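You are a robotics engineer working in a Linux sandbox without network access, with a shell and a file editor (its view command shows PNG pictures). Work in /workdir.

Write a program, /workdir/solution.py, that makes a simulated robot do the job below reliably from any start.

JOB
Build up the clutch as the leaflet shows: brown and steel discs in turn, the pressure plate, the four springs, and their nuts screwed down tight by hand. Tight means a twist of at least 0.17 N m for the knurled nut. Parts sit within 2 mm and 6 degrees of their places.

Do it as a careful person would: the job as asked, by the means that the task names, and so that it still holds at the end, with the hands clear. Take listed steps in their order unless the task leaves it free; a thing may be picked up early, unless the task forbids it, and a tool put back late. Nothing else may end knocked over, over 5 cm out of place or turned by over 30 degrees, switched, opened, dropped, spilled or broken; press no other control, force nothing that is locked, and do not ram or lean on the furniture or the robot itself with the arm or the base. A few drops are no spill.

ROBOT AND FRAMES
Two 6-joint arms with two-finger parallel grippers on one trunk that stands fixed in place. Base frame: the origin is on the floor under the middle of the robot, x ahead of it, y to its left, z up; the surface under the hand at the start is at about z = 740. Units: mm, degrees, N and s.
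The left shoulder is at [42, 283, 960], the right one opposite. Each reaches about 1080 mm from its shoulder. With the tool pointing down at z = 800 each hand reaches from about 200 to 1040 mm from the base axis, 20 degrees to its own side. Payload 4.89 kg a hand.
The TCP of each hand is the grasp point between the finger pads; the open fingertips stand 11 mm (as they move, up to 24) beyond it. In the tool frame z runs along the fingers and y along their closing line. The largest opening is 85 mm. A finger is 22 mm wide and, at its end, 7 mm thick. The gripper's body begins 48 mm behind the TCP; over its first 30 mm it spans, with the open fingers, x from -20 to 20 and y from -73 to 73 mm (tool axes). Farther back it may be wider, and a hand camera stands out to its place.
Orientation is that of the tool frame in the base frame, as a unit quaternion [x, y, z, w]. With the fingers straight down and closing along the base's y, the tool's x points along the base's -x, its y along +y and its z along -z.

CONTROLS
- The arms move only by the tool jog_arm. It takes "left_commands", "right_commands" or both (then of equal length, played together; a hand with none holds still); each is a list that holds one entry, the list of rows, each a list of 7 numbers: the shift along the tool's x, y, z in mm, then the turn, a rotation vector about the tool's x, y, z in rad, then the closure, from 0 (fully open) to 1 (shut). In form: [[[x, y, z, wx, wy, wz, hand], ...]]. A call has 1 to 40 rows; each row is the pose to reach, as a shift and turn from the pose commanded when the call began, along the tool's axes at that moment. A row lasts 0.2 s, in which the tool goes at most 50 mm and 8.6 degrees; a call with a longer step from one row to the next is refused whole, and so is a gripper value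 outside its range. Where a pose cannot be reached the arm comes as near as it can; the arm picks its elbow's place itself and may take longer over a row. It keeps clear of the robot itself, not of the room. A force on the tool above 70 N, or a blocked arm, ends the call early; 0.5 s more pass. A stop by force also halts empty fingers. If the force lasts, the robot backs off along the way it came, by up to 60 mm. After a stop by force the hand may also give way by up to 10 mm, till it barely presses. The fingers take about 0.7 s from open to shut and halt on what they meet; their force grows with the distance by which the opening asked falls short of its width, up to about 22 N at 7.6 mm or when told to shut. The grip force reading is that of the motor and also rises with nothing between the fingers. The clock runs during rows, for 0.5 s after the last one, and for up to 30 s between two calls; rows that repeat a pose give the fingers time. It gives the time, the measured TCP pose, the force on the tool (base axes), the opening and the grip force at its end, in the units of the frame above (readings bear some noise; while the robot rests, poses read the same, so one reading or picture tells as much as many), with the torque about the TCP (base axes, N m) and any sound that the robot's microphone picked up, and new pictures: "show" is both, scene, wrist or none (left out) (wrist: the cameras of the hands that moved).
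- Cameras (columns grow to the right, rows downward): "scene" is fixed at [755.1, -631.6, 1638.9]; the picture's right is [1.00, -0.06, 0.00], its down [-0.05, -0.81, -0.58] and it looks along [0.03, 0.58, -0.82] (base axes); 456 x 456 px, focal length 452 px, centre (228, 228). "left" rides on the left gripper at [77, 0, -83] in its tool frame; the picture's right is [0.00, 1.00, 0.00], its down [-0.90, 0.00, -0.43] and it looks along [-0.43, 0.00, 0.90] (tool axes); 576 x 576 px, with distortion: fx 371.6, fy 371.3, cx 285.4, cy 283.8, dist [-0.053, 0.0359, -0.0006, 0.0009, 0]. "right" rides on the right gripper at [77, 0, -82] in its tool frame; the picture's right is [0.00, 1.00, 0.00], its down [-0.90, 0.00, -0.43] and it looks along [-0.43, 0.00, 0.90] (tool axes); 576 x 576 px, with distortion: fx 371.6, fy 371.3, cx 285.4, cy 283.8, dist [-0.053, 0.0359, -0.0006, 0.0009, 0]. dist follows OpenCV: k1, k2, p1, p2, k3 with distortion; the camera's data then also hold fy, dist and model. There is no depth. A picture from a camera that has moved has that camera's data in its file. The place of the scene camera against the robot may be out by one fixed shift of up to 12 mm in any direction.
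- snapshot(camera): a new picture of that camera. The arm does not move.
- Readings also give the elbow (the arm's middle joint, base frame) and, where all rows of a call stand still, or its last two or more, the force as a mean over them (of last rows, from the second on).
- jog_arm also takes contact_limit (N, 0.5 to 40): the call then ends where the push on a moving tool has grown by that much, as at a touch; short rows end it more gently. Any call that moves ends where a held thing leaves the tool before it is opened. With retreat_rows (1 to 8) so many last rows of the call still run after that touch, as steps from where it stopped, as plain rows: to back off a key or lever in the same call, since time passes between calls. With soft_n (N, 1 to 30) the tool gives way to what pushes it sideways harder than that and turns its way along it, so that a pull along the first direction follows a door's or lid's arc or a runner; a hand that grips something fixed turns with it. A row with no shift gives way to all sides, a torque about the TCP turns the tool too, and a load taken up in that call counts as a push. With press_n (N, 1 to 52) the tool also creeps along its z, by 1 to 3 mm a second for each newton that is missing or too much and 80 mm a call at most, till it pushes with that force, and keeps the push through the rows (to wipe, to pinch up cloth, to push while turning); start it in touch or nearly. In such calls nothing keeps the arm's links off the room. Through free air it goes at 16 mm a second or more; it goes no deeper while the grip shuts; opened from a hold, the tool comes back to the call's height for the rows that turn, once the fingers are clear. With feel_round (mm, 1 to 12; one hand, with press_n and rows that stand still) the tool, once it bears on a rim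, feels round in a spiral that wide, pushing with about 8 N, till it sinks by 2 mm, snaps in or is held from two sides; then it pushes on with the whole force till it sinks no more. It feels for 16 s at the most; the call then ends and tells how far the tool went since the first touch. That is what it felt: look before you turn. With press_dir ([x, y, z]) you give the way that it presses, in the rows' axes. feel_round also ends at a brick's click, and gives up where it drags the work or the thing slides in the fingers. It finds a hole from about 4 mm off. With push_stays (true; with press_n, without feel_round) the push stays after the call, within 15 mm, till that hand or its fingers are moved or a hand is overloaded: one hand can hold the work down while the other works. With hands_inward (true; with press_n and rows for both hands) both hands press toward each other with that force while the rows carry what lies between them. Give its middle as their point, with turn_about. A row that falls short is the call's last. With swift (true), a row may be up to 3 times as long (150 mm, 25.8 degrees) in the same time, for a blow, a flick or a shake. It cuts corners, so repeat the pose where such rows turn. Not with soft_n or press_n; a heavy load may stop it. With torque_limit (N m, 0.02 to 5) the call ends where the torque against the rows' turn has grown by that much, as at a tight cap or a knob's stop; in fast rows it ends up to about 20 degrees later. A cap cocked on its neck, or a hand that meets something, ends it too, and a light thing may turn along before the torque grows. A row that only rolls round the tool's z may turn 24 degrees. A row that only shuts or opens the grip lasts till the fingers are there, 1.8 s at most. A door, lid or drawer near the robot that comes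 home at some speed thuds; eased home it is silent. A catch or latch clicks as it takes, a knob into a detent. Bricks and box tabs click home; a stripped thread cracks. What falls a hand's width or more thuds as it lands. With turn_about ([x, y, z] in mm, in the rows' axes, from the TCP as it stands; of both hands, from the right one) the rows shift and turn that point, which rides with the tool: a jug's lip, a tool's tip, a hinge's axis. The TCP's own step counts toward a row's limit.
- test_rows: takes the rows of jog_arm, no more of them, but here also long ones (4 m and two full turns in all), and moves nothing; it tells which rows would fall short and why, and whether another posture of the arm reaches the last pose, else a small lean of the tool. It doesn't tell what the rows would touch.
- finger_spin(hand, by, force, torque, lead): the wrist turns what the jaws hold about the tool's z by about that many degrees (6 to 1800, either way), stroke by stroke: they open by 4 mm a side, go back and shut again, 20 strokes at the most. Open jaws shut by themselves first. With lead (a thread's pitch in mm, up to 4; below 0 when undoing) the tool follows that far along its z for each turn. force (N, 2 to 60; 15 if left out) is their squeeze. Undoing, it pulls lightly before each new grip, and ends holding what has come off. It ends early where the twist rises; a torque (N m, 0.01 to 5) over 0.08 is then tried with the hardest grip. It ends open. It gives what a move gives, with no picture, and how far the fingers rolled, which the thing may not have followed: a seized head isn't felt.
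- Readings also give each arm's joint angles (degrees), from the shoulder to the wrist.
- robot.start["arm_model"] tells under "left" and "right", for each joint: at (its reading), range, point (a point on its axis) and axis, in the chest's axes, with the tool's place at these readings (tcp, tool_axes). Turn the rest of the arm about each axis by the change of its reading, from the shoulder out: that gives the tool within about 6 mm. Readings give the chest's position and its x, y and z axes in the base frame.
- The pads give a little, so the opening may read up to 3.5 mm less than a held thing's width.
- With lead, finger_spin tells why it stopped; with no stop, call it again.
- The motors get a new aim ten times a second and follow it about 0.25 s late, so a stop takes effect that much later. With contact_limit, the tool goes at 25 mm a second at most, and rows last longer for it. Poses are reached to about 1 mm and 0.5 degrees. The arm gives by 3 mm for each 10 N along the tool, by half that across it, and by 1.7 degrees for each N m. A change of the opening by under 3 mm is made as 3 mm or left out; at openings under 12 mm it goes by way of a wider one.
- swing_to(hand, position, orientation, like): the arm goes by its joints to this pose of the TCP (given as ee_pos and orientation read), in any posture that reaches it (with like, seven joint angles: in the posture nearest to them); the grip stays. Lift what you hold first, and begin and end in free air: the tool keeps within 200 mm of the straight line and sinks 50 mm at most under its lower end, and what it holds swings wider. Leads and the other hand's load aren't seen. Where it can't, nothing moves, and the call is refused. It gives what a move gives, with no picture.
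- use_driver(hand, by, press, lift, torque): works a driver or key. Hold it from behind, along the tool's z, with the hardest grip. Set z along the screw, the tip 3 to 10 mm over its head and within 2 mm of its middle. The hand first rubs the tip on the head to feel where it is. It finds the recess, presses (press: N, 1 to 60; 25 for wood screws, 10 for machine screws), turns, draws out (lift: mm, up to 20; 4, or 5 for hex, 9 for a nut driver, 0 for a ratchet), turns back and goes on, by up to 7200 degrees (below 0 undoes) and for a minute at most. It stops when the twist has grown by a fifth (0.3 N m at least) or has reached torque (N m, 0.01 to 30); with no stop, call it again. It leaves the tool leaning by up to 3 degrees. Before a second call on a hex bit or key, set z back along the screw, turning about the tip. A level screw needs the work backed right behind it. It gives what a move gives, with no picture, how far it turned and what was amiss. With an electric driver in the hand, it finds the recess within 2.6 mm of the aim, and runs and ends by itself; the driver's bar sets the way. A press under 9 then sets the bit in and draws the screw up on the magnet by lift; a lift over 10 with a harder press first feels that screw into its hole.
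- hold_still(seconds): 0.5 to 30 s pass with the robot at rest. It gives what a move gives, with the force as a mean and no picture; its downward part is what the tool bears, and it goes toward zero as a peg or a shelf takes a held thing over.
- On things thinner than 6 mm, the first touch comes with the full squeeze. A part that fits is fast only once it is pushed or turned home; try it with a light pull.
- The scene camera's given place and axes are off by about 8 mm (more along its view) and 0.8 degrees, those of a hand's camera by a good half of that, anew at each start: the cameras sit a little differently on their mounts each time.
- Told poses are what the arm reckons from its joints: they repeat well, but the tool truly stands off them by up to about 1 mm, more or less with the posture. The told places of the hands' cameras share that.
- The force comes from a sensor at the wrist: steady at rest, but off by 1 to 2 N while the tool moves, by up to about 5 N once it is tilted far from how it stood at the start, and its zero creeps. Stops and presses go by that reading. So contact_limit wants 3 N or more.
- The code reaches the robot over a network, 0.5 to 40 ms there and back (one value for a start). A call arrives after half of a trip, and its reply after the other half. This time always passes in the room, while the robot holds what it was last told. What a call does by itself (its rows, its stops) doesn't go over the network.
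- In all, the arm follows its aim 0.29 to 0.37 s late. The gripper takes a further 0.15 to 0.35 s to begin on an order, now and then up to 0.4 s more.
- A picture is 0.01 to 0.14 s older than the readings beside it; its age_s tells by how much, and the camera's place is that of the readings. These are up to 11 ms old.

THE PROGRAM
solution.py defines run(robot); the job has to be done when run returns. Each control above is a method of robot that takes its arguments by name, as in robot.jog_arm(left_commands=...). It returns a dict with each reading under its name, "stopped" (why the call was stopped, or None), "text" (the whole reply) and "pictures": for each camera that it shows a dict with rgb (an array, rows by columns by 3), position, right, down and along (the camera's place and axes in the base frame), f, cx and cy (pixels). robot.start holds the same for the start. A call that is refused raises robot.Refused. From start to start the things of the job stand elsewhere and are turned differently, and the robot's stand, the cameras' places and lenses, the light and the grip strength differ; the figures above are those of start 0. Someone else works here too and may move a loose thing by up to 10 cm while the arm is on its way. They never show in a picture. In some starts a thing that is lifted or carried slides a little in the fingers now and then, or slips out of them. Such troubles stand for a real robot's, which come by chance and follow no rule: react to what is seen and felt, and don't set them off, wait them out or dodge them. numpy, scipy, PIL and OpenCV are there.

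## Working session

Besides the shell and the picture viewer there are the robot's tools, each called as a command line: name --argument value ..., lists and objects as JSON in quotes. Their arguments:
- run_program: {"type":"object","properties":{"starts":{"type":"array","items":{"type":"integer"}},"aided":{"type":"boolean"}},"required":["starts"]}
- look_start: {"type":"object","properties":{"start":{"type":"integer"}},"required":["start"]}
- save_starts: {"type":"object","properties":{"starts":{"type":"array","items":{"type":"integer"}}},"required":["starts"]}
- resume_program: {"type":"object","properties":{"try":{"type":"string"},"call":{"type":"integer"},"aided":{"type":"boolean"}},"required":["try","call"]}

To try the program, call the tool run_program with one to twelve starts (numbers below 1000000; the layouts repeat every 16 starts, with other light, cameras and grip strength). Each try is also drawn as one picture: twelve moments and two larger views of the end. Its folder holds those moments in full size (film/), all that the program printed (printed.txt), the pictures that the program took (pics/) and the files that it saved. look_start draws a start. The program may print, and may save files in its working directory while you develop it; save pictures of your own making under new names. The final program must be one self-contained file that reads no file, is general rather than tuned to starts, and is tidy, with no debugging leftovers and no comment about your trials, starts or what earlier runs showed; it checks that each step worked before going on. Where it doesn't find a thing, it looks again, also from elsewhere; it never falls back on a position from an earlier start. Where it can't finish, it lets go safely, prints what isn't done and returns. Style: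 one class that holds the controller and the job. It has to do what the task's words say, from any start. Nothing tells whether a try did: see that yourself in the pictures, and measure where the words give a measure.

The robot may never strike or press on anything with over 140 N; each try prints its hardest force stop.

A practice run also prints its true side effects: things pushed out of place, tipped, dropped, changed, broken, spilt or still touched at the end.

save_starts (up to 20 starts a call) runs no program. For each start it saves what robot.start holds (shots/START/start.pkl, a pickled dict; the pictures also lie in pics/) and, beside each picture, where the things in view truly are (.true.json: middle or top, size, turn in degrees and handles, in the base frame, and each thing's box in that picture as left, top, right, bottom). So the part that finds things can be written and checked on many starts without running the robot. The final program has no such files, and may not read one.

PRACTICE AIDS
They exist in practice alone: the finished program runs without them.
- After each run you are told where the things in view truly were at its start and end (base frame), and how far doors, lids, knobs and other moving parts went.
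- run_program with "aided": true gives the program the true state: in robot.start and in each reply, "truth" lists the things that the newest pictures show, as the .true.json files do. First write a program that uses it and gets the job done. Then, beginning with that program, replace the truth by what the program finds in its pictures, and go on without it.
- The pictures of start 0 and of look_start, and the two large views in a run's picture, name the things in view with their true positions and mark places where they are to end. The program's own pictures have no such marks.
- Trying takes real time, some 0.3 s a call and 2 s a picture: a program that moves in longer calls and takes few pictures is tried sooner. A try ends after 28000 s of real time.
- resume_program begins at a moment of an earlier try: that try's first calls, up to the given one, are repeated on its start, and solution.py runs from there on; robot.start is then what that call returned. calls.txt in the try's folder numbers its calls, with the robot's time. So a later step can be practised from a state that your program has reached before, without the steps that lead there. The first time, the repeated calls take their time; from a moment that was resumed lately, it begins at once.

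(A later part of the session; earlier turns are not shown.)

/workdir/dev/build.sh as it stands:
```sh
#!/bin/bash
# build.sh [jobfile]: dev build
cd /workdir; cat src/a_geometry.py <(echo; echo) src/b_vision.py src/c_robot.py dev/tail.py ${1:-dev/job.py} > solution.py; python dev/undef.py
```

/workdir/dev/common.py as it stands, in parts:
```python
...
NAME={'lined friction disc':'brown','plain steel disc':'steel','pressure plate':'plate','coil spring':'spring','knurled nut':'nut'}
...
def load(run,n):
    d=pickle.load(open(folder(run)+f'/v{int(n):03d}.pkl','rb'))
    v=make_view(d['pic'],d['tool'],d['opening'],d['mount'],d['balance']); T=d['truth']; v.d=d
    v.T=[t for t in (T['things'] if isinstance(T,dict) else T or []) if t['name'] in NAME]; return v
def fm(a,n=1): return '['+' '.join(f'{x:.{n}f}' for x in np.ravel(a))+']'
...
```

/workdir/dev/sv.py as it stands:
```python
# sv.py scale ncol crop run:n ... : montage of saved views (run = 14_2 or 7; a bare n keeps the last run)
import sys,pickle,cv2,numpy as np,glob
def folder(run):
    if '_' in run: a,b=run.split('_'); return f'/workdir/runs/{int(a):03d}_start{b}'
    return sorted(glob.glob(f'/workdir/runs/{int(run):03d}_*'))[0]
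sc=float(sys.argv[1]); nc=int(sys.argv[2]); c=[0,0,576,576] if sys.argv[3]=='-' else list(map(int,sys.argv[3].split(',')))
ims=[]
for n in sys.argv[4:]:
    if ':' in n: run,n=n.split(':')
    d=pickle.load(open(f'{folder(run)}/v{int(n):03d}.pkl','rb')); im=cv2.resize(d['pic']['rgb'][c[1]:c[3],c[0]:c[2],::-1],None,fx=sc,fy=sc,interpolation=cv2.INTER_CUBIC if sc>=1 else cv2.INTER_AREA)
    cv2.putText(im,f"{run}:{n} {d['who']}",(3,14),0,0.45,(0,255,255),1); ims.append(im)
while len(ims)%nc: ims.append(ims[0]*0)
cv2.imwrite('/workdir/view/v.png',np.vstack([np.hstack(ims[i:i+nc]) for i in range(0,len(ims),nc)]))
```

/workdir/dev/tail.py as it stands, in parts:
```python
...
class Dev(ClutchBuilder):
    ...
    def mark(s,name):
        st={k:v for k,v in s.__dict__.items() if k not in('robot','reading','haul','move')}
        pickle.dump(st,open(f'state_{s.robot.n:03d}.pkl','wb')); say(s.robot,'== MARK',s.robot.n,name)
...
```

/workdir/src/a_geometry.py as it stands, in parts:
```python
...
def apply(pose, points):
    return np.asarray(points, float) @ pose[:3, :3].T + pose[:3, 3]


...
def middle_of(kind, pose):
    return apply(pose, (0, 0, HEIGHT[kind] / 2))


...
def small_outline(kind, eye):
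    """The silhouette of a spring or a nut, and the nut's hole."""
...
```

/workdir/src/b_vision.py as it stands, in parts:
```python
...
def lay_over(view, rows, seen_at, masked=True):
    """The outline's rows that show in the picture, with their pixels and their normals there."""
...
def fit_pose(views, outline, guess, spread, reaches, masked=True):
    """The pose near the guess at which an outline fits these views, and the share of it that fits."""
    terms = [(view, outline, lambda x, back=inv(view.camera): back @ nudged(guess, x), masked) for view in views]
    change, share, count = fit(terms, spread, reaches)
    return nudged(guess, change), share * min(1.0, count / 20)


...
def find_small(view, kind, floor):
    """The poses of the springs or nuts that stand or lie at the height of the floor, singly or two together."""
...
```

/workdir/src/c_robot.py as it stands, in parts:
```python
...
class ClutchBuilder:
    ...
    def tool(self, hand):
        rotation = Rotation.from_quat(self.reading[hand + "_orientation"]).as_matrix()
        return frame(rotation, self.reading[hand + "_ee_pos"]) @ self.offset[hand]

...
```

run_program --starts '[0,4,8,9,10,11]' --aided true

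```text
start 0: the program ran to its end; ended at 40 s after 22 calls; force stops 0; side effects: none; picture: runs/023_start0/film.png
truly, at the start (base frame, mm): lined friction disc middle [680.0, 290.0, 753.0], turned -82.0 degrees; plain steel disc middle [704.0, 505.0, 753.0], turned -73.0 degrees; lined friction disc middle [923.0, -96.0, 749.0], turned -102.0 degrees; plain steel disc middle [886.0, 297.0, 753.0], turned -86.0 degrees; lined friction disc middle [886.0, 475.0, 754.0], turned -73.0 degrees; pressure plate middle [952.0, -358.0, 755.0], turned 15.0 degrees; coil spring middle [742.0, -59.0, 754.0], turned -112.0 degrees; coil spring middle [697.0, -55.0, 754.0], turned -37.0 degrees; coil spring middle [798.0, -108.0, 754.0], turned 113.0 degrees; coil spring middle [860.0, -238.0, 754.0], turned -132.0 degrees; knurled nut middle [729.0, 17.0, 746.0], turned 118.0 degrees; knurled nut middle [605.0, -85.0, 746.0], turned 155.0 degrees; knurled nut middle [769.0, -159.0, 746.0], turned 31.0 degrees; knurled nut middle [711.0, -302.0, 746.0], turned -149.0 degrees
truly, at the end (base frame, mm): lined friction disc middle [680.0, 290.0, 753.0], turned -82.0 degrees; plain steel disc middle [704.0, 505.0, 753.0], turned -73.0 degrees; lined friction disc middle [923.0, -96.0, 749.0], turned -102.0 degrees; plain steel disc middle [886.0, 297.0, 753.0], turned -86.0 degrees; lined friction disc middle [886.0, 475.0, 754.0], turned -73.0 degrees; pressure plate middle [952.0, -358.0, 755.0], turned 15.0 degrees; coil spring middle [742.0, -59.0, 754.0], turned -112.0 degrees; coil spring middle [697.0, -55.0, 754.0], turned -37.0 degrees; coil spring middle [798.0, -108.0, 754.0], turned 113.0 degrees; coil spring middle [860.0, -238.0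, 754.0], turned -132.0 degrees; knurled nut middle [729.0, 17.0, 746.0], turned 118.0 degrees; knurled nut middle [605.0, -85.0, 746.0], turned 155.0 degrees; knurled nut middle [769.0, -159.0, 746.0], turned 31.0 degrees; knurled nut middle [711.0, -302.0, 746.0], turned -149.0 degrees; leaflet middle [1196.0, 197.0, 873.0], turned -78.0 degrees
CRASH == MARK',s.robot.n,name)
    ~~~~~~~~~~~^^^^^^^^^^^^^^^^^^^^^^^^^^^^^^^^^^^^^^^^^^^^
AttributeError: Can't get local object 'job.<locals>.mount_part'

start 4: the program ran to its end; ended at 41 s after 22 calls; force stops 0; side effects: none; picture: runs/023_start4/film.png
truly, at the start (base frame, mm): lined friction disc middle [758.0, 347.0, 754.0], turned -82.0 degrees; plain steel disc middle [758.0, 530.0, 753.0], turned -70.0 degrees; lined friction disc middle [942.0, -52.0, 754.0], turned -104.0 degrees; plain steel disc middle [936.0, 347.0, 753.0], turned -86.0 degrees; lined friction disc middle [936.0, 525.0, 754.0], turned -73.0 degrees; pressure plate middle [969.0, -337.0, 755.0], turned -175.0 degrees; coil spring middle [799.0, 15.0, 754.0], turned -173.0 degrees; coil spring middle [779.0, -91.0, 754.0], turned -36.0 degrees; coil spring middle [740.0, -208.0, 754.0], turned -166.0 degrees; coil spring middle [778.0, -309.0, 754.0], turned -163.0 degrees; knurled nut middle [718.0, 143.0, 746.0], turned 119.0 degrees; knurled nut middle [755.0, -17.0, 746.0], turned -66.0 degrees; knurled nut middle [809.0, -191.0, 746.0], turned 76.0 degrees; knurled nut middle [734.0, -150.0, 746.0], turned -29.0 degrees
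truly, at the end (base frame, mm): lined friction disc middle [758.0, 347.0, 754.0], turned -82.0 degrees; plain steel disc middle [758.0, 530.0, 753.0], turned -70.0 degrees; lined friction disc middle [942.0, -52.0, 754.0], turned -104.0 degrees; plain steel disc middle [936.0, 347.0, 753.0], turned -86.0 degrees; lined friction disc middle [936.0, 525.0, 754.0], turned -73.0 degrees; pressure plate middle [969.0, -337.0, 755.0], turned -175.0 degrees; coil spring middle [799.0, 15.0, 754.0], turned -173.0 degrees; coil spring middle [779.0, -91.0, 754.0], turned -36.0 degrees; coil spring middle [740.0, -208.0, 754.0], turned -166.0 degrees; coil spring middle [778.0, -309.0, 754.0], turned -163.0 degrees; knurled nut middle [718.0, 143.0, 746.0], turned 119.0 degrees; knurled nut middle [755.0, -17.0, 746.0], turned -66.0 degrees; knurled nut middle [809.0, -191.0, 746.0], turned 76.0 degrees; knurled nut middle [734.0, -150.0, 746.0], turned -29.0 degrees; leaflet middle [1264.0, 113.0, 873.0], turned -75.0 degrees
CRASH == MARK',s.robot.n,name)
    ~~~~~~~~~~~^^^^^^^^^^^^^^^^^^^^^^^^^^^^^^^^^^^^^^^^^^^^
AttributeError: Can't get local object 'job.<locals>.mount_part'

start 8: the program ran to its end; ended at 39 s after 22 calls; force stops 0; side effects: none; picture: runs/023_start8/film.png
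truly, at the start (base frame, mm): lined friction disc middle [708.0, 247.0, 754.0], turned -82.0 degrees; plain steel disc middle [708.0, 425.0, 753.0], turned -70.0 degrees; lined friction disc middle [880.0, -146.0, 754.0], turned -106.0 degrees; plain steel disc middle [886.0, 247.0, 753.0], turned -86.0 degrees; lined friction disc middle [886.0, 425.0, 754.0], turned -73.0 degrees; pressure plate middle [985.0, -345.0, 755.0], turned -79.0 degrees; coil spring middle [652.0, 2.0, 754.0], turned -27.0 degrees; coil spring middle [696.0, -59.0, 754.0], turned -33.0 degrees; coil spring middle [807.0, -304.0, 754.0], turned -66.0 degrees; coil spring middle [721.0, -285.0, 754.0], turned 51.0 degrees; knurled nut middle [680.0, -192.0, 746.0], turned -139.0 degrees; knurled nut middle [761.0, -106.0, 746.0], turned -85.0 degrees; knurled nut middle [622.0, -163.0, 746.0], turned -173.0 degrees; knurled nut middle [860.0, -408.0, 746.0], turned 4.0 degrees
truly, at the end (base frame, mm): lined friction disc middle [708.0, 247.0, 754.0], turned -82.0 degrees; plain steel disc middle [708.0, 425.0, 753.0], turned -70.0 degrees; lined friction disc middle [880.0, -146.0, 754.0], turned -106.0 degrees; plain steel disc middle [886.0, 247.0, 753.0], turned -86.0 degrees; lined friction disc middle [886.0, 425.0, 754.0], turned -73.0 degrees; pressure plate middle [985.0, -345.0, 755.0], turned -79.0 degrees; coil spring middle [652.0, 2.0, 754.0], turned -27.0 degrees; coil spring middle [696.0, -59.0, 754.0], turned -33.0 degrees; coil spring middle [807.0, -304.0, 754.0], turned -66.0 degrees; coil spring middle [721.0, -285.0, 754.0], turned 51.0 degrees; knurled nut middle [680.0, -192.0, 746.0], turned -139.0 degrees; knurled nut middle [761.0, -106.0, 746.0], turned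 -85.0 degrees; knurled nut middle [622.0, -163.0, 746.0], turned -173.0 degrees; knurled nut middle [860.0, -408.0, 746.0], turned 4.0 degrees; leaflet middle [1195.0, -20.0, 873.0], turned -98.0 degrees
CRASH == MARK',s.robot.n,name)
    ~~~~~~~~~~~^^^^^^^^^^^^^^^^^^^^^^^^^^^^^^^^^^^^^^^^^^^^
AttributeError: Can't get local object 'job.<locals>.mount_part'

start 9: the program ran to its end; ended at 44 s after 24 calls; force stops 0; side effects: none; picture: runs/023_start9/film.png
truly, at the start (base frame, mm): lined friction disc middle [758.0, 297.0, 754.0], turned -82.0 degrees; plain steel disc middle [758.0, 475.0, 753.0], turned -70.0 degrees; lined friction disc middle [965.0, -94.0, 753.0], turned -99.0 degrees; plain steel disc middle [936.0, 297.0, 753.0], turned -86.0 degrees; lined friction disc middle [945.0, 477.0, 754.0], turned -75.0 degrees; pressure plate middle [989.0, -299.0, 755.0], turned -60.0 degrees; coil spring middle [802.0, 5.0, 754.0], turned 121.0 degrees; coil spring middle [821.0, -139.0, 754.0], turned -81.0 degrees; coil spring middle [781.0, -96.0, 754.0], turned 42.0 degrees; coil spring middle [773.0, -173.0, 754.0], turned 102.0 degrees; knurled nut middle [676.0, 9.0, 746.0], turned 80.0 degrees; knurled nut middle [733.0, -186.0, 746.0], turned -8.0 degrees; knurled nut middle [736.0, -276.0, 746.0], turned 52.0 degrees; knurled nut middle [663.0, -321.0, 746.0], turned 54.0 degrees
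truly, at the end (base frame, mm): lined friction disc middle [758.0, 297.0, 754.0], turned -82.0 degrees; plain steel disc middle [758.0, 475.0, 753.0], turned -70.0 degrees; lined friction disc middle [965.0, -94.0, 753.0], turned -99.0 degrees; plain steel disc middle [936.0, 297.0, 753.0], turned -86.0 degrees; lined friction disc middle [945.0, 477.0, 754.0], turned -75.0 degrees; pressure plate middle [989.0, -299.0, 755.0], turned -60.0 degrees; coil spring middle [802.0, 5.0, 754.0], turned 121.0 degrees; coil spring middle [821.0, -139.0, 754.0], turned -81.0 degrees; coil spring middle [781.0, -96.0, 754.0], turned 42.0 degrees; coil spring middle [773.0, -173.0, 754.0], turned 102.0 degrees; knurled nut middle [676.0, 9.0, 746.0], turned 80.0 degrees; knurled nut middle [733.0, -186.0, 746.0], turned -8.0 degrees; knurled nut middle [736.0, -276.0, 746.0], turned 52.0 degrees; knurled nut middle [663.0, -321.0, 746.0], turned 54.0 degrees; leaflet middle [1231.0, 127.0, 873.0], turned -78.0 degrees
CRASH == MARK',s.robot.n,name)
    ~~~~~~~~~~~^^^^^^^^^^^^^^^^^^^^^^^^^^^^^^^^^^^^^^^^^^^^
AttributeError: Can't get local object 'job.<locals>.mount_part'

start 10: the program ran to its end; ended at 41 s after 22 calls; force stops 0; side effects: none; picture: runs/023_start10/film.png
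truly, at the start (base frame, mm): lined friction disc middle [758.0, 297.0, 754.0], turned -82.0 degrees; plain steel disc middle [729.0, 480.0, 752.0], turned -71.0 degrees; lined friction disc middle [936.0, -97.0, 754.0], turned -101.0 degrees; plain steel disc middle [936.0, 297.0, 753.0], turned -86.0 degrees; lined friction disc middle [936.0, 475.0, 754.0], turned -73.0 degrees; pressure plate middle [925.0, -405.0, 755.0], turned -38.0 degrees; coil spring middle [800.0, -59.0, 754.0], turned -108.0 degrees; coil spring middle [779.0, -113.0, 754.0], turned 14.0 degrees; coil spring middle [818.0, -174.0, 754.0], turned -25.0 degrees; coil spring middle [939.0, -232.0, 754.0], turned -12.0 degrees; knurled nut middle [723.0, 66.0, 746.0], turned -76.0 degrees; knurled nut middle [689.0, 17.0, 746.0], turned 104.0 degrees; knurled nut middle [704.0, -110.0, 746.0], turned -175.0 degrees; knurled nut middle [725.0, -263.0, 746.0], turned -70.0 degrees
truly, at the end (base frame, mm): lined friction disc middle [758.0, 297.0, 754.0], turned -82.0 degrees; plain steel disc middle [729.0, 480.0, 752.0], turned -71.0 degrees; lined friction disc middle [936.0, -97.0, 754.0], turned -101.0 degrees; plain steel disc middle [936.0, 297.0, 753.0], turned -86.0 degrees; lined friction disc middle [936.0, 475.0, 754.0], turned -73.0 degrees; pressure plate middle [925.0, -405.0, 755.0], turned -38.0 degrees; coil spring middle [800.0, -59.0, 754.0], turned -108.0 degrees; coil spring middle [779.0, -113.0, 754.0], turned 14.0 degrees; coil spring middle [818.0, -174.0, 754.0], turned -25.0 degrees; coil spring middle [939.0, -232.0, 754.0], turned -12.0 degrees; knurled nut middle [723.0, 66.0, 746.0], turned -76.0 degrees; knurled nut middle [689.0, 17.0, 746.0], turned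 104.0 degrees; knurled nut middle [704.0, -110.0, 746.0], turned -175.0 degrees; knurled nut middle [725.0, -263.0, 746.0], turned -70.0 degrees; leaflet middle [1187.0, 6.0, 873.0], turned -82.0 degrees
CRASH == MARK',s.robot.n,name)
    ~~~~~~~~~~~^^^^^^^^^^^^^^^^^^^^^^^^^^^^^^^^^^^^^^^^^^^^
AttributeError: Can't get local object 'job.<locals>.mount_part'

start 11: the program ran to its end; ended at 40 s after 22 calls; force stops 0; side effects: none; picture: runs/023_start11/film.png
truly, at the start (base frame, mm): lined friction disc middle [726.0, 341.0, 752.0], turned -80.0 degrees; plain steel disc middle [752.0, 527.0, 753.0], turned -73.0 degrees; lined friction disc middle [936.0, -47.0, 754.0], turned -101.0 degrees; plain steel disc middle [936.0, 347.0, 753.0], turned -86.0 degrees; lined friction disc middle [942.0, 527.0, 754.0], turned -76.0 degrees; pressure plate middle [954.0, -225.0, 755.0], turned -10.0 degrees; coil spring middle [748.0, 134.0, 754.0], turned 93.0 degrees; coil spring middle [710.0, -80.0, 754.0], turned -80.0 degrees; coil spring middle [763.0, -134.0, 754.0], turned 172.0 degrees; coil spring middle [796.0, -191.0, 754.0], turned 80.0 degrees; knurled nut middle [695.0, 122.0, 746.0], turned 64.0 degrees; knurled nut middle [690.0, 74.0, 746.0], turned 170.0 degrees; knurled nut middle [663.0, -146.0, 746.0], turned 149.0 degrees; knurled nut middle [782.0, -235.0, 746.0], turned 68.0 degrees
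truly, at the end (base frame, mm): lined friction disc middle [726.0, 341.0, 752.0], turned -80.0 degrees; plain steel disc middle [752.0, 527.0, 753.0], turned -73.0 degrees; lined friction disc middle [936.0, -47.0, 754.0], turned -101.0 degrees; plain steel disc middle [936.0, 347.0, 753.0], turned -86.0 degrees; lined friction disc middle [942.0, 527.0, 754.0], turned -76.0 degrees; pressure plate middle [954.0, -225.0, 755.0], turned -10.0 degrees; coil spring middle [748.0, 134.0, 754.0], turned 93.0 degrees; coil spring middle [763.0, -134.0, 754.0], turned 172.0 degrees; coil spring middle [796.0, -191.0, 754.0], turned 80.0 degrees; knurled nut middle [695.0, 122.0, 746.0], turned 64.0 degrees; knurled nut middle [690.0, 74.0, 746.0], turned 170.0 degrees; knurled nut middle [663.0, -146.0, 746.0], turned 149.0 degrees; knurled nut middle [782.0, -235.0, 746.0], turned 68.0 degrees; leaflet middle [1179.0, 51.0, 873.0], turned -88.0 degrees
CRASH == MARK',s.robot.n,name)
    ~~~~~~~~~~~^^^^^^^^^^^^^^^^^^^^^^^^^^^^^^^^^^^^^^^^^^^^
AttributeError: Can't get local object 'job.<locals>.mount_part'
```

```bash
cd /workdir; sed -i "s/if k not in('robot','reading','haul','move')/if k not in('robot','reading') and not callable(v)/" dev/tail.py; dev/build.sh; grep -c "not callable" solution.py
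```

```text
1
```

run_program --starts '[0,4,8,9,10,11]' --aided true

```text
start 0: the program ran to its end; ended at 2654 s after 786 calls; force stops 0; side effects: none; picture: runs/024_start0/film.png
truly, at the start (base frame, mm): lined friction disc middle [680.0, 290.0, 753.0], turned -82.0 degrees; plain steel disc middle [704.0, 505.0, 753.0], turned -73.0 degrees; lined friction disc middle [923.0, -96.0, 749.0], turned -102.0 degrees; plain steel disc middle [886.0, 297.0, 753.0], turned -86.0 degrees; lined friction disc middle [886.0, 475.0, 754.0], turned -73.0 degrees; pressure plate middle [952.0, -358.0, 755.0], turned 15.0 degrees; coil spring middle [742.0, -59.0, 754.0], turned -112.0 degrees; coil spring middle [697.0, -55.0, 754.0], turned -37.0 degrees; coil spring middle [798.0, -108.0, 754.0], turned 113.0 degrees; coil spring middle [860.0, -238.0, 754.0], turned -132.0 degrees; knurled nut middle [729.0, 17.0, 746.0], turned 118.0 degrees; knurled nut middle [605.0, -85.0, 746.0], turned 155.0 degrees; knurled nut middle [769.0, -159.0, 746.0], turned 31.0 degrees; knurled nut middle [711.0, -302.0, 746.0], turned -149.0 degrees
truly, at the end (base frame, mm): lined friction disc middle [830.0, 100.0, 793.0], turned -60.0 degrees; plain steel disc middle [831.0, 100.0, 796.0], turned -90.0 degrees; lined friction disc middle [830.0, 100.0, 798.0], turned -150.0 degrees; lined friction disc middle [830.0, 100.0, 788.0], turned -90.0 degrees; pressure plate middle [830.0, 100.0, 815.0], turned 90.0 degrees; coil spring middle [854.0, 74.0, 824.0], turned -117.0 degrees; coil spring middle [854.0, 124.0, 824.0], turned -93.0 degrees; coil spring middle [805.0, 75.0, 824.0], turned 131.0 degrees; coil spring middle [806.0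, 124.0, 824.0], turned -81.0 degrees; knurled nut middle [805.0, 75.0, 844.0], turned -2.0 degrees; knurled nut middle [855.0, 75.0, 844.0], turned -143.0 degrees; knurled nut middle [855.0, 124.0, 844.0], turned 84.0 degrees; knurled nut middle [805.0, 124.0, 844.0], turned 176.0 degrees
Nut 1 is down and tight at 0.23 N m.
Nut 2 is down and tight at 0.26 N m.
Nut 3 is down and tight at 0.23 N m.
Nut 4 is down and tight at 0.26 N m.
The clutch is built up.

start 4: the program ran to its end; ended at 2246 s after 706 calls; force stops 0; side effects: none; picture: runs/024_start4/film.png
truly, at the start (base frame, mm): lined friction disc middle [758.0, 347.0, 754.0], turned -82.0 degrees; plain steel disc middle [758.0, 530.0, 753.0], turned -70.0 degrees; lined friction disc middle [942.0, -52.0, 754.0], turned -104.0 degrees; plain steel disc middle [936.0, 347.0, 753.0], turned -86.0 degrees; lined friction disc middle [936.0, 525.0, 754.0], turned -73.0 degrees; pressure plate middle [969.0, -337.0, 755.0], turned -175.0 degrees; coil spring middle [799.0, 15.0, 754.0], turned -173.0 degrees; coil spring middle [779.0, -91.0, 754.0], turned -36.0 degrees; coil spring middle [740.0, -208.0, 754.0], turned -166.0 degrees; coil spring middle [778.0, -309.0, 754.0], turned -163.0 degrees; knurled nut middle [718.0, 143.0, 746.0], turned 119.0 degrees; knurled nut middle [755.0, -17.0, 746.0], turned -66.0 degrees; knurled nut middle [809.0, -191.0, 746.0], turned 76.0 degrees; knurled nut middle [734.0, -150.0, 746.0], turned -29.0 degrees
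truly, at the end (base frame, mm): lined friction disc middle [880.0, 150.0, 793.0], turned -90.0 degrees; plain steel disc middle [880.0, 149.0, 796.0], turned -60.0 degrees; lined friction disc middle [880.0, 150.0, 798.0], turned -180.0 degrees; lined friction disc middle [880.0, 150.0, 788.0], turned -90.0 degrees; pressure plate middle [881.0, 150.0, 815.0], turned -90.0 degrees; coil spring middle [905.0, 125.0, 824.0], turned -171.0 degrees; coil spring middle [905.0, 174.0, 824.0], turned 78.0 degrees; coil spring middle [855.0, 125.0, 824.0], turned 132.0 degrees; coil spring middle [856.0, 174.0, 824.0], turned 14.0 degrees; knurled nut middle [905.0, 174.0, 844.0], turned 161.0 degrees; knurled nut middle [855.0, 125.0, 844.0], turned -34.0 degrees; knurled nut middle [855.0, 174.0, 844.0], turned 21.0 degrees; knurled nut middle [905.0, 125.0, 844.0], turned 26.0 degrees
Nut 1 is down and tight at 0.23 N m.
Nut 2 is down and tight at 0.26 N m.
Nut 3 is down and tight at 0.26 N m.
Nut 4 is down and tight at 0.26 N m.
The clutch is built up.

start 8: the program ran to its end; ended at 2044 s after 767 calls; force stops 0; side effects: none; picture: runs/024_start8/film.png
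truly, at the start (base frame, mm): lined friction disc middle [708.0, 247.0, 754.0], turned -82.0 degrees; plain steel disc middle [708.0, 425.0, 753.0], turned -70.0 degrees; lined friction disc middle [880.0, -146.0, 754.0], turned -106.0 degrees; plain steel disc middle [886.0, 247.0, 753.0], turned -86.0 degrees; lined friction disc middle [886.0, 425.0, 754.0], turned -73.0 degrees; pressure plate middle [985.0, -345.0, 755.0], turned -79.0 degrees; coil spring middle [652.0, 2.0, 754.0], turned -27.0 degrees; coil spring middle [696.0, -59.0, 754.0], turned -33.0 degrees; coil spring middle [807.0, -304.0, 754.0], turned -66.0 degrees; coil spring middle [721.0, -285.0, 754.0], turned 51.0 degrees; knurled nut middle [680.0, -192.0, 746.0], turned -139.0 degrees; knurled nut middle [761.0, -106.0, 746.0], turned -85.0 degrees; knurled nut middle [622.0, -163.0, 746.0], turned -173.0 degrees; knurled nut middle [860.0, -408.0, 746.0], turned 4.0 degrees
truly, at the end (base frame, mm): lined friction disc middle [830.0, 50.0, 793.0], turned -90.0 degrees; plain steel disc middle [830.0, 50.0, 796.0], turned -150.0 degrees; lined friction disc middle [830.0, 50.0, 798.0], turned -180.0 degrees; lined friction disc middle [830.0, 50.0, 788.0], turned -90.0 degrees; pressure plate middle [830.0, 50.0, 815.0], turned 0.0 degrees; coil spring middle [854.0, 24.0, 824.0], turned -66.0 degrees; coil spring middle [855.0, 74.0, 824.0], turned 133.0 degrees; coil spring middle [804.0, 75.0, 824.0], turned -122.0 degrees; coil spring middle [804.0, 25.0, 824.0], turned 106.0 degrees; knurled nut middle [855.0, 25.0, 844.0], turned -106.0 degrees; knurled nut middle [805.0, 25.0, 844.0], turned 77.0 degrees; knurled nut middle [855.0, 74.0, 844.0], turned -146.0 degrees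; knurled nut middle [805.0, 74.0, 844.0], turned 64.0 degrees
Nut 1 is down and tight at 0.26 N m.
Nut 2 is down and tight at 0.26 N m.
Nut 3 is down and tight at 0.26 N m.
Nut 4 is down and tight at 0.26 N m.
The clutch is built up.

start 9: the program ran to its end; ended at 2016 s after 742 calls; force stops 0; side effects: none; picture: runs/024_start9/film.png
truly, at the start (base frame, mm): lined friction disc middle [758.0, 297.0, 754.0], turned -82.0 degrees; plain steel disc middle [758.0, 475.0, 753.0], turned -70.0 degrees; lined friction disc middle [965.0, -94.0, 753.0], turned -99.0 degrees; plain steel disc middle [936.0, 297.0, 753.0], turned -86.0 degrees; lined friction disc middle [945.0, 477.0, 754.0], turned -75.0 degrees; pressure plate middle [989.0, -299.0, 755.0], turned -60.0 degrees; coil spring middle [802.0, 5.0, 754.0], turned 121.0 degrees; coil spring middle [821.0, -139.0, 754.0], turned -81.0 degrees; coil spring middle [781.0, -96.0, 754.0], turned 42.0 degrees; coil spring middle [773.0, -173.0, 754.0], turned 102.0 degrees; knurled nut middle [676.0, 9.0, 746.0], turned 80.0 degrees; knurled nut middle [733.0, -186.0, 746.0], turned -8.0 degrees; knurled nut middle [736.0, -276.0, 746.0], turned 52.0 degrees; knurled nut middle [663.0, -321.0, 746.0], turned 54.0 degrees
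truly, at the end (base frame, mm): lined friction disc middle [880.0, 99.0, 793.0], turned -90.0 degrees; plain steel disc middle [880.0, 99.0, 796.0], turned -150.0 degrees; lined friction disc middle [880.0, 99.0, 798.0], turned 0.0 degrees; plain steel disc middle [880.0, 100.0, 790.0], turned -91.0 degrees; lined friction disc middle [880.0, 99.0, 788.0], turned -90.0 degrees; pressure plate middle [880.0, 100.0, 815.0], turned 0.0 degrees; coil spring middle [904.0, 75.0, 824.0], turned 32.0 degrees; coil spring middle [904.0, 124.0, 824.0], turned -64.0 degrees; coil spring middle [855.0, 76.0, 824.0], turned 128.0 degrees; coil spring middle [854.0, 124.0, 824.0], turned -35.0 degrees; knurled nut middle [905.0, 124.0, 844.0], turned 102.0 degrees; knurled nut middle [905.0, 75.0, 844.0], turned 35.0 degrees; knurled nut middle [855.0, 75.0, 844.0], turned 33.0 degrees; knurled nut middle [855.0, 124.0, 844.0], turned 125.0 degrees
Nut 1 is down and tight at 0.26 N m.
Nut 2 is down and tight at 0.26 N m.
Nut 3 is down and tight at 0.26 N m.
Nut 4 is down and tight at 0.26 N m.
The clutch is built up.

start 10: the program ran to its end; ended at 2257 s after 771 calls; force stops 0; side effects: none; picture: runs/024_start10/film.png
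truly, at the start (base frame, mm): lined friction disc middle [758.0, 297.0, 754.0], turned -82.0 degrees; plain steel disc middle [729.0, 480.0, 752.0], turned -71.0 degrees; lined friction disc middle [936.0, -97.0, 754.0], turned -101.0 degrees; plain steel disc middle [936.0, 297.0, 753.0], turned -86.0 degrees; lined friction disc middle [936.0, 475.0, 754.0], turned -73.0 degrees; pressure plate middle [925.0, -405.0, 755.0], turned -38.0 degrees; coil spring middle [800.0, -59.0, 754.0], turned -108.0 degrees; coil spring middle [779.0, -113.0, 754.0], turned 14.0 degrees; coil spring middle [818.0, -174.0, 754.0], turned -25.0 degrees; coil spring middle [939.0, -232.0, 754.0], turned -12.0 degrees; knurled nut middle [723.0, 66.0, 746.0], turned -76.0 degrees; knurled nut middle [689.0, 17.0, 746.0], turned 104.0 degrees; knurled nut middle [704.0, -110.0, 746.0], turned -175.0 degrees; knurled nut middle [725.0, -263.0, 746.0], turned -70.0 degrees
truly, at the end (base frame, mm): lined friction disc middle [880.0, 100.0, 793.0], turned -90.0 degrees; plain steel disc middle [880.0, 100.0, 796.0], turned -61.0 degrees; lined friction disc middle [880.0, 99.0, 798.0], turned -180.0 degrees; lined friction disc middle [880.0, 100.0, 788.0], turned -60.0 degrees; pressure plate middle [880.0, 99.0, 815.0], turned 0.0 degrees; coil spring middle [855.0, 75.0, 824.0], turned -54.0 degrees; coil spring middle [904.0, 75.0, 824.0], turned 20.0 degrees; coil spring middle [905.0, 126.0, 824.0], turned -1.0 degrees; coil spring middle [855.0, 124.0, 824.0], turned 85.0 degrees; knurled nut middle [905.0, 124.0, 844.0], turned -45.0 degrees; knurled nut middle [855.0, 75.0, 844.0], turned 89.0 degrees; knurled nut middle [905.0, 75.0, 844.0], turned -123.0 degrees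; knurled nut middle [855.0, 124.0, 844.0], turned 20.0 degrees
Nut 1 is down and tight at 0.26 N m.
Nut 2 is down and tight at 0.26 N m.
Nut 3 is down and tight at 0.26 N m.
Nut 4 is down and tight at 0.26 N m.
The clutch is built up.

start 11: the program ran to its end; ended at 2222 s after 756 calls; force stops 0; side effects: none; picture: runs/024_start11/film.png
truly, at the start (base frame, mm): lined friction disc middle [726.0, 341.0, 752.0], turned -80.0 degrees; plain steel disc middle [752.0, 527.0, 753.0], turned -73.0 degrees; lined friction disc middle [936.0, -47.0, 754.0], turned -101.0 degrees; plain steel disc middle [936.0, 347.0, 753.0], turned -86.0 degrees; lined friction disc middle [942.0, 527.0, 754.0], turned -76.0 degrees; pressure plate middle [954.0, -225.0, 755.0], turned -10.0 degrees; coil spring middle [748.0, 134.0, 754.0], turned 93.0 degrees; coil spring middle [710.0, -80.0, 754.0], turned -80.0 degrees; coil spring middle [763.0, -134.0, 754.0], turned 172.0 degrees; coil spring middle [796.0, -191.0, 754.0], turned 80.0 degrees; knurled nut middle [695.0, 122.0, 746.0], turned 64.0 degrees; knurled nut middle [690.0, 74.0, 746.0], turned 170.0 degrees; knurled nut middle [663.0, -146.0, 746.0], turned 149.0 degrees; knurled nut middle [782.0, -235.0, 746.0], turned 68.0 degrees
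truly, at the end (base frame, mm): lined friction disc middle [880.0, 150.0, 788.0], turned -90.0 degrees; plain steel disc middle [880.0, 150.0, 796.0], turned -59.0 degrees; lined friction disc middle [880.0, 150.0, 798.0], turned -180.0 degrees; plain steel disc middle [880.0, 150.0, 790.0], turned -90.0 degrees; lined friction disc middle [880.0, 150.0, 793.0], turned -90.0 degrees; pressure plate middle [880.0, 150.0, 815.0], turned 0.0 degrees; coil spring middle [855.0, 126.0, 824.0], turned -180.0 degrees; coil spring middle [905.0, 174.0, 824.0], turned -157.0 degrees; coil spring middle [905.0, 125.0, 824.0], turned 143.0 degrees; coil spring middle [855.0, 175.0, 824.0], turned 2.0 degrees; knurled nut middle [905.0, 175.0, 844.0], turned 102.0 degrees; knurled nut middle [905.0, 125.0, 844.0], turned -123.0 degrees; knurled nut middle [855.0, 125.0, 844.0], turned -161.0 degrees; knurled nut middle [855.0, 175.0, 844.0], turned -63.0 degrees
Nut 1 is down and tight at 0.26 N m.
Nut 2 is down and tight at 0.26 N m.
Nut 3 is down and tight at 0.26 N m.
Nut 4 is down and tight at 0.26 N m.
The clutch is built up.
```

```bash
cd /workdir; cp dev/final_v1.py solution.py; for s in 0 4 8 9 10 11; do echo "=== $s"; grep -E "DROP|FLIP|MARK.*(spring|nut|end)|^>> [0-9]+ (pick|survey)|FALSE.*(pick|relay|put_down|carry)|press_n" runs/024_start$s/log.txt | sed -n '/MARK.*spring/,$p' | sed -E 's/^(>>|<<|==|!!) //; s/mount_part //; s/^[0-9]+ f.*press_n.* \[[0-9.]+ [0-9.]+ ([0-9.]+)\] F.*/PRESS \1/; s/^[0-9]+ pick (l|r)[a-z]+ (s|n)[a-z]+/\1 \2/; s/MARK [0-9]+/#/; s/FALSE ([0-9]+) carry//; s/ 7[45][0-9]\]/]/' | tr '\n' ';' | cut -c1-1500; echo; done; grep -h -i "heard\|thud\|crack" runs/024_start*/log.txt | grep -o "^[0-9]* [a-z_>]*\|heard.*" | paste - - | awk '{$1=""; print}'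 | sort | uniq -c | sort -rn | head
```

```text
=== 0
# spring ;l s[696 -55]t0 ;DROP spring 135 h 65;;l s[742 -59]t0 ;# spring ;l s[701 -66]t0 ;DROP spring 130 h 117;;l s[777 24]t0 ;# spring ;l s[797 -107]t0 ;DROP spring 122 h 56;;l s[800 -46]t0 ;# spring ;r s[860 -238]t0 ;l s[600 -0]t0 ;DROP spring 116 h 75;;l s[634 54]t90 ;l s[600 0]t0 ;FALSE 336 pick;l s[610 -9]t90 ;l s[600 40]t0 ;FALSE 350 pick;l s[612 35]t90 ;l s[600 -0]t0 ;FLIP [728.9 17.5 752.9];# nut ;l n[605 -85]t0 ;PRESS 870.9;# nut ;l n[769 -159]t0 ;PRESS 870.4;FLIP [710.7 -302.2 752.9];# nut ;l n[728 18]t180 ;l n[600 0]t180 ;l n[600 -0]t180 ;l n[595 43]t105 ;l n[594 43]t90 ;l n[600 0]t0 ;PRESS 863.6;r n[600 -39]t180 ;r n[595 5]t105 ;l n[600 8]t0 ;PRESS 869.0;# nut ;r n[712 -303]t180 ;r n[594 -42]t105 ;l n[600 -40]t0 ;PRESS 865.7;r n[599 0]t180 ;l n[595 45]t105 ;l n[600 40]t0 ;PRESS 869.6;# end;

=== 4
# spring ;l s[779 -91]t0 ;DROP spring 130 h 57;;l s[799 15]t0 ;# spring ;l s[740 -208]t0 ;DROP spring 145 h 94;;r s[902 1]t90 ;FALSE 233 pick;r s[902 1]t90 ;FALSE 241 pick;l s[774 10]t90 ;FALSE 255 relay;r s[930 -2]t90 ;FALSE 261 pick;l s[902 1]t90 ;l s[648 48]t0 ;FALSE 278 pick;l s[637 36]t90 ;l s[680 32]t0 ;# spring ;l s[639 -19]t0 ;DROP spring 122 h 49;;l s[756 58]t0 ;# spring ;r s[778 -310]t0 ;l s[648 -24]t0 ;DROP spring 133 h 62;;l s[754 43]t90 ;l s[648 -24]t0 ;FLIP [809.5 -191.5 753.1];# nut ;l n[734 -151]t0 ;PRESS 870.1;# nut ;l n[717 143]t0 ;PRESS 870.1;FLIP [755.6 -17.4 753.1];# nut ;r n[756 -17]t180 ;FALSE 522 put_down;FALSE 522 put_down;FALSE 522 put_down;FALSE 522 put_down;FALSE 522 put_down;FALSE 522 put_down;FALSE 522 put_down;FALSE 522 put_down;FALSE 522 put_down;FALSE 522 put_down;FALSE 522 put_down;FALSE 522 put_down;FALSE 522 put_down;l n[755 -17]t0 ;PRESS 870.0;# nut ;r n[809 -191]t180 ;l n[643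 -27]t105 ;l n[648 -24]t0 ;PRESS 864.0;l n[640 32]t180 ;r n[651 -5]t105 ;l n[640 -32]t0 ;PRESS 869.3;# end;

=== 8
# spring ;l s[695 -59 739]t0 ;DROP spring 136 h 73;;l s[715 -51]t90 ;l s[651 2 739]t0 ;l s[601 42 739]t0 ;;l s[640 15 739]t0 ;# spring ;l s[591 -30 739]t0 ;DROP spring 130 h 116;;l s[602 26 739]t0 ;# spring ;l s[721 -285 739]t0 ;DROP spring 143 h 49;;l s[777 -120 739]t0 ;# spring ;r s[807 -303 739]t0 ;l s[600 -0 739]t0 ;FALSE 388 pick;l s[600 -1 739]t0 ;DROP spring 128 h 63;;r s[715 -19]t90 ;l s[600 0 739]t0 ;FLIP [760.7 -105.6 752.4];# nut ;l n[681 -192 739]t0 ;PRESS 869.6;# nut ;l n[622 -163 739]t0 ;PRESS 869.5;FLIP [861.5 -408.0 752.4];# nut ;r n[760 -105]t180 ;r n[596 -4]t105 ;r n[594 -3]t90 ;l n[600 40 739]t0 ;PRESS 863.4;r n[599 -8]t180 ;l n[595 37]t105 ;l n[594 35]t90 ;l n[600 -8 739]t0 ;PRESS 869.3;# nut ;r n[860 -407]t180 ;FALSE 701 put_down;FALSE 701 put_down;FALSE 701 put_down;FALSE 701 put_down;FALSE 701 put_down;FALSE 701 put_down;FALSE 701 put_down;FALSE 701 put_down;FALSE 701 put_down;FALSE 701 put_down;FALSE 701 put_down;FALSE 701 put_down;FALSE 701 put_down;r n[861 -407 739]t0 ;l n[600 32 739]t0 ;PRESS 869.0;# end;

=== 9
# spring ;l s[780 -96 739]t0 ;DROP spring 116 h 77;;l s[802 5 739]t0 ;# spring ;l s[773 -173 739]t0 ;DROP spring 108 h 125;;r s[857 -132]t90 ;l s[766 -101]t90 ;l s[819 -143 739]t0 ;# spring ;l s[639 -85 739]t0 ;DROP spring 149 h 48;;l s[644 -30]t90 ;l s[648 -72 739]t0 ;# spring ;l s[630 67 739]t0 ;DROP spring 133 h 47;;l s[726 93 739]t0 ;FLIP [662.5 -321.2 752.3];# nut ;l n[732 -187 739]t0 ;PRESS 870.0;# nut ;l n[675 9 739]t0 ;PRESS 869.6;FLIP [735.0 -276.7 752.3];# nut ;r n[735 -277]t180 ;l n[643 37]t105 ;l n[648 40 739]t0 ;PRESS 863.8;r n[640 0]t180 ;l n[643 45]t105 ;l n[640 -40 739]t0 ;PRESS 869.3;# nut ;r n[663 -321]t180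 ;l n[634 6]t105 ;l n[640 8 739]t0 ;PRESS 865.0;l n[640 56]t180 ;r n[635 3]t105 ;l n[640 0 739]t0 ;PRESS 869.3;# end;

=== 10
# spring ;l s[779 -112]t0 ;DROP spring 128 h 56;;l s[838 -41]t0 ;# spring ;l s[800 -59]t0 ;DROP spring 148 h 100;;l s[759 -146]t90 ;l s[818 -174]t0 ;# spring ;l s[640 -36]t0 ;DROP spring 135 h 48;;l s[730 19]t0 ;# spring ;r s[939 -232]t0 ;l s[656 -48]t0 ;DROP spring 136 h 58;;l s[705 45]t0 ;FLIP [725.2 -263.0 753.3];# nut ;l n[704 -109]t0 ;PRESS 871.2;# nut ;l n[723 67]t0 ;PRESS 871.3;FLIP [689.0 17.0 753.3];# nut ;r n[689 17]t180 ;l n[648 -0]t180 ;r n[643 3]t105 ;l n[640 -40]t0 ;PRESS 864.2;l n[639 0]t180 ;l n[640 48]t180 ;r n[635 -37]t105 ;l n[640 0]t0 ;PRESS 869.9;# nut ;r n[727 -263]t180 ;l n[635 -43]t105 ;l n[640 -40]t0 ;PRESS 863.9;l n[639 -0]t180 ;r n[635 43]t105 ;r n[634 -42]t90 ;l n[640 -8]t0 ;PRESS 870.3;# end;

=== 11
# spring ;l s[763 -134]t0 ;DROP spring 112 h 74;;l s[850 27]t0 ;# spring ;l s[709 -79]t0 ;DROP spring 130 h 119;;l s[828 72]t0 ;# spring ;l s[747 134]t0 ;DROP spring 134 h 59;;l s[736 101]t90 ;l s[648 -0]t0 ;# spring ;l s[795 -190]t0 ;DROP spring 137 h 83;;l s[833 48]t0 ;FLIP [662.9 -145.7 752.5];# nut ;l n[689 74]t0 ;PRESS 869.3;# nut ;l n[694 123]t0 ;PRESS 869.2;FLIP [781.7 -235.4 752.5];# nut ;r n[663 -145]t180 ;l n[642 -2]t105 ;FALSE 446 pick;l n[638 0]t90 ;FALSE 456 put_down;FALSE 456 put_down;FALSE 456 put_down;FALSE 456 put_down;FALSE 456 put_down;FALSE 456 put_down;FALSE 456 put_down;FALSE 456 put_down;FALSE 456 put_down;FALSE 456 put_down;FALSE 456 put_down;FALSE 456 put_down;FALSE 456 put_down;l n[636 3]t90 ;l n[640 -40]t0 ;PRESS 866.6;r n[639 -0]t180 ;l n[635 37]t105 ;l n[640 40]t0 ;PRESS 869.7;# nut ;r n[781 -235]t180 ;l n[635 -3]t105 ;FALSE 597 pick;l n[626 5]t90 ;l n[646 -30]t90 ;l n[640 -40]t0 ;PRESS 864.7;r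 n[639 9]t180 ;r n[634 -34]t105 ;FALSE 678 pick;r n[631 -33]t90 ;FALSE 683 pick;l n[630 -33]t90 ;l n[640 16]t0 ;PRESS 869.2;# end;

      4  haul>move>open_to heard: thud
      1  haul>move>open_to heard: thud, thud
```

```bash
cd /workdir; awk '/pick left spring\[634/,/pick left spring\[612/' runs/024_start0/log.txt | sed -E 's/ (br|st|pl|sp)\[[-0-9. ]*\]t[0-9]+y-?[0-9]+//g' | grep -v "settled" | cut -c1-170 | head -50; awk '/^>> 59[0-9] relay|^>> 58[0-9] relay/,/FALSE 597/' runs/024_start11/log.txt | cut -c1-170 | tail -8;  ls runs/024_start11/v44* runs/024_start11/v59* runs/024_start11/v67* runs/024_start11/v68*| xargs -n1 basename | tr '\n' ' '
```

```text
>> 320 pick left spring[634 54 750]t90 
322 LOOK look_from l 
324 LOOK pick l 
327 f>pick>move l 10 {'contact_limit': 5} t564 [635.0 53.8 766.5] F [0.5 0.9 -2.3] M [-0.05 0.36 0.09] op 30.1 0.1 
328 f>pick>open_to l 3  t566 [635.0 53.8 766.5] F [0.6 1.1 -2.3] M [-0.08 0.36 0.12] op 20.0 21.6 
329 f>pick>move l 5  t567 [634.8 53.9 811.2] F [0.7 1.1 -3.1] M [-0.06 0.44 0.10] op 20.0 21.7 
>> 329 put_down 
330 haul>haul>move l 8  t570 [612.9 -7.0 792.5] F [0.4 0.8 -2.8] M [0.03 0.34 0.08] op 20.0 21.5 
331 f>put_down>move l 18 {'contact_limit': 3} t574 [612.6 -7.1 767.8] F [0.6 1.0 -2.2] M [-0.02 0.30 0.10] op 20.0 21.9 
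332 put_down>let_go>open_to l 3  t576 [612.6 -7.1 767.9] F [0.5 1.0 -2.3] M [-0.01 0.33 0.11] op 32.3 0.1 
333 put_down>let_go>move l 5  t577 [612.6 -7.0 817.9] F [0.4 1.0 -3.1] M [0.03 0.38 0.07] op 32.3 0.1 
>> 333 pick left spring[600 0 740]t0 
335 find_again>look_from>open_to l 3  t583 [579.6 -0.4 939.6] F [0.6 -0.6 -0.4] M [0.08 0.08 -0.01] op 85.1 0.0 
336 LOOK look_from l 
<< FALSE 336 pick
>> 336 relay spring[610 -9 750]t90 
>> 336 pick left spring[610 -9 750]t90 
338 LOOK look_from l 
340 LOOK pick l 
341 f>pick>move l 10 {'contact_limit': 5} t594 [610.7 -9.5 766.2] F [0.2 0.8 -2.1] M [0.00 0.27 0.08] op 29.6 0.1 
342 f>pick>open_to l 3  t596 [610.7 -9.6 766.2] F [0.5 0.6 -2.2] M [0.02 0.29 0.07] op 20.0 22.4 
343 f>pick>move l 5  t598 [610.7 -9.8 810.7] F [0.7 1.3 -3.1] M [-0.01 0.39 0.11] op 20.0 22.1 
>> 343 put_down 
344 haul>haul>move l 5  t599 [611.7 33.1 792.7] F [0.4 1.1 -2.5] M [-0.01 0.32 0.12] op 20.0 21.7 
345 f>put_down>move l 19 {'contact_limit': 3} t604 [611.9 33.1 767.2] F [0.5 1.1 -2.4] M [-0.02 0.31 0.11] op 20.0 22.4 
346 put_down>let_go>open_to l 3  t605 [611.9 33.1 767.2] F [0.6 1.3 -2.2] M [-0.04 0.32 0.14] op 32.3 0.1 
347 put_down>let_go>move l 5  t607 [612.4 33.0 817.0] F [1.1 0.9 -2.6] M [0.02 0.40 0.11] op 32.3 0.1 
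>> 347 pick left spring[600 40 740]t0 
349 find_again>look_from>open_to l 3  t613 [580.4 40.0 940.4] F [0.5 -0.3 -0.2] M [0.02 0.06 0.01] op 85.1 0.1 
350 LOOK look_from l 
<< FALSE 350 pick
>> 350 relay spring[612 35 750]t90 
>> 350 pick left spring[612 35 750]t90 
   post nut 98.9
752 f>tighten>spin l 0 {'by': 720, 'lead': 1.0, 'force': 15, 'torque': 0.26} t2214 [855.1 175.4 863.2] F [0.1 0.2 0.9] M [-0.05 0.03 0.01] op 35.5 0.1 the twist at the wr
753 f>tighten>move l 6 {'contact_limit': 8} t2216 [855.1 175.3 863.7] F [-0.4 1.0 1.5] M [-0.13 -0.05 0.00] op 35.5 0.2 
   settled 0 [0.01 0.02 -0.25] 0.31
754 LOOK tighten l br[0.4 -0.6 48.5]t0y0 st[0.4 -0.6 56.5]t0y1 br[0.4 -0.6 58.5]t0y0 st[0.4 -0.6 50.5]t0y0 br[0.4 -0.6 53.5]t0y0 pl[0.4 -0.6 75.5]t0y0 sp[-24.6 -24.6 84.5
   post nut 98.7
755 f>tighten>move l 5  t2218 [854.8 175.2 909.0] F [-0.6 0.3 0.5] M [-0.03 -0.07 -0.02] op 35.5 0.1 
== MARK 756 end
v444.pkl v446.pkl v449.pkl v595.pkl v597.pkl v676.pkl v678.pkl v681.pkl v683.pkl v686.pkl v688.pkl 
```

```bash
cd /workdir; python dev/sv.py 1.5 5 180,200,400,480 24_11:446 597 678 683 688; cat > dev/t_close.py <<'E'
exec(open('/workdir/dev/common.py').read())
for far,near in ((444,446),(595,597),(676,678),(681,683),(686,688)):
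    vf,v=load('24_11',far),load('24_11',near)
    p=min(find_small(vf,'nut',vf.d['bench']),key=lambda p:norm(p[:2,3]-v.tool[:2,3]))
    t=min([t for t in v.T if NAME[t['name']]=='nut'],key=lambda t:norm(middle_of('nut',p)-t['centre']))
    q,sh=fit_pose([v],lambda eye:small_outline('nut',eye),p,(0.05,2,2,0.1,0,0),(8,5,3,2))
    rows=small_outline('nut',apply(inv(p),v.camera[:3,3])); n=len(lay_over(v,rows,inv(v.camera)@p)[0])
    print(near,fm(middle_of('nut',p)-t['centre']),fm(middle_of('nut',q)-t['centre']),round(sh,2),len(rows),n)
E
python dev/t_close.py
```

```text
446 [-0.2 1.0 -0.5] [-0.2 1.0 -0.5] 0.49 48 47
597 [-1.0 0.1 -0.5] [-0.9 0.2 -0.5] 0.49 48 47
678 [-0.0 -1.3 -0.5] [-0.2 -0.8 -0.5] 0.48 48 48
683 [-0.2 -1.4 -0.5] [-0.0 -1.5 -0.5] 0.5 48 48
688 [-0.6 0.5 -0.5] [-0.5 0.8 -0.5] 0.67 48 48
```

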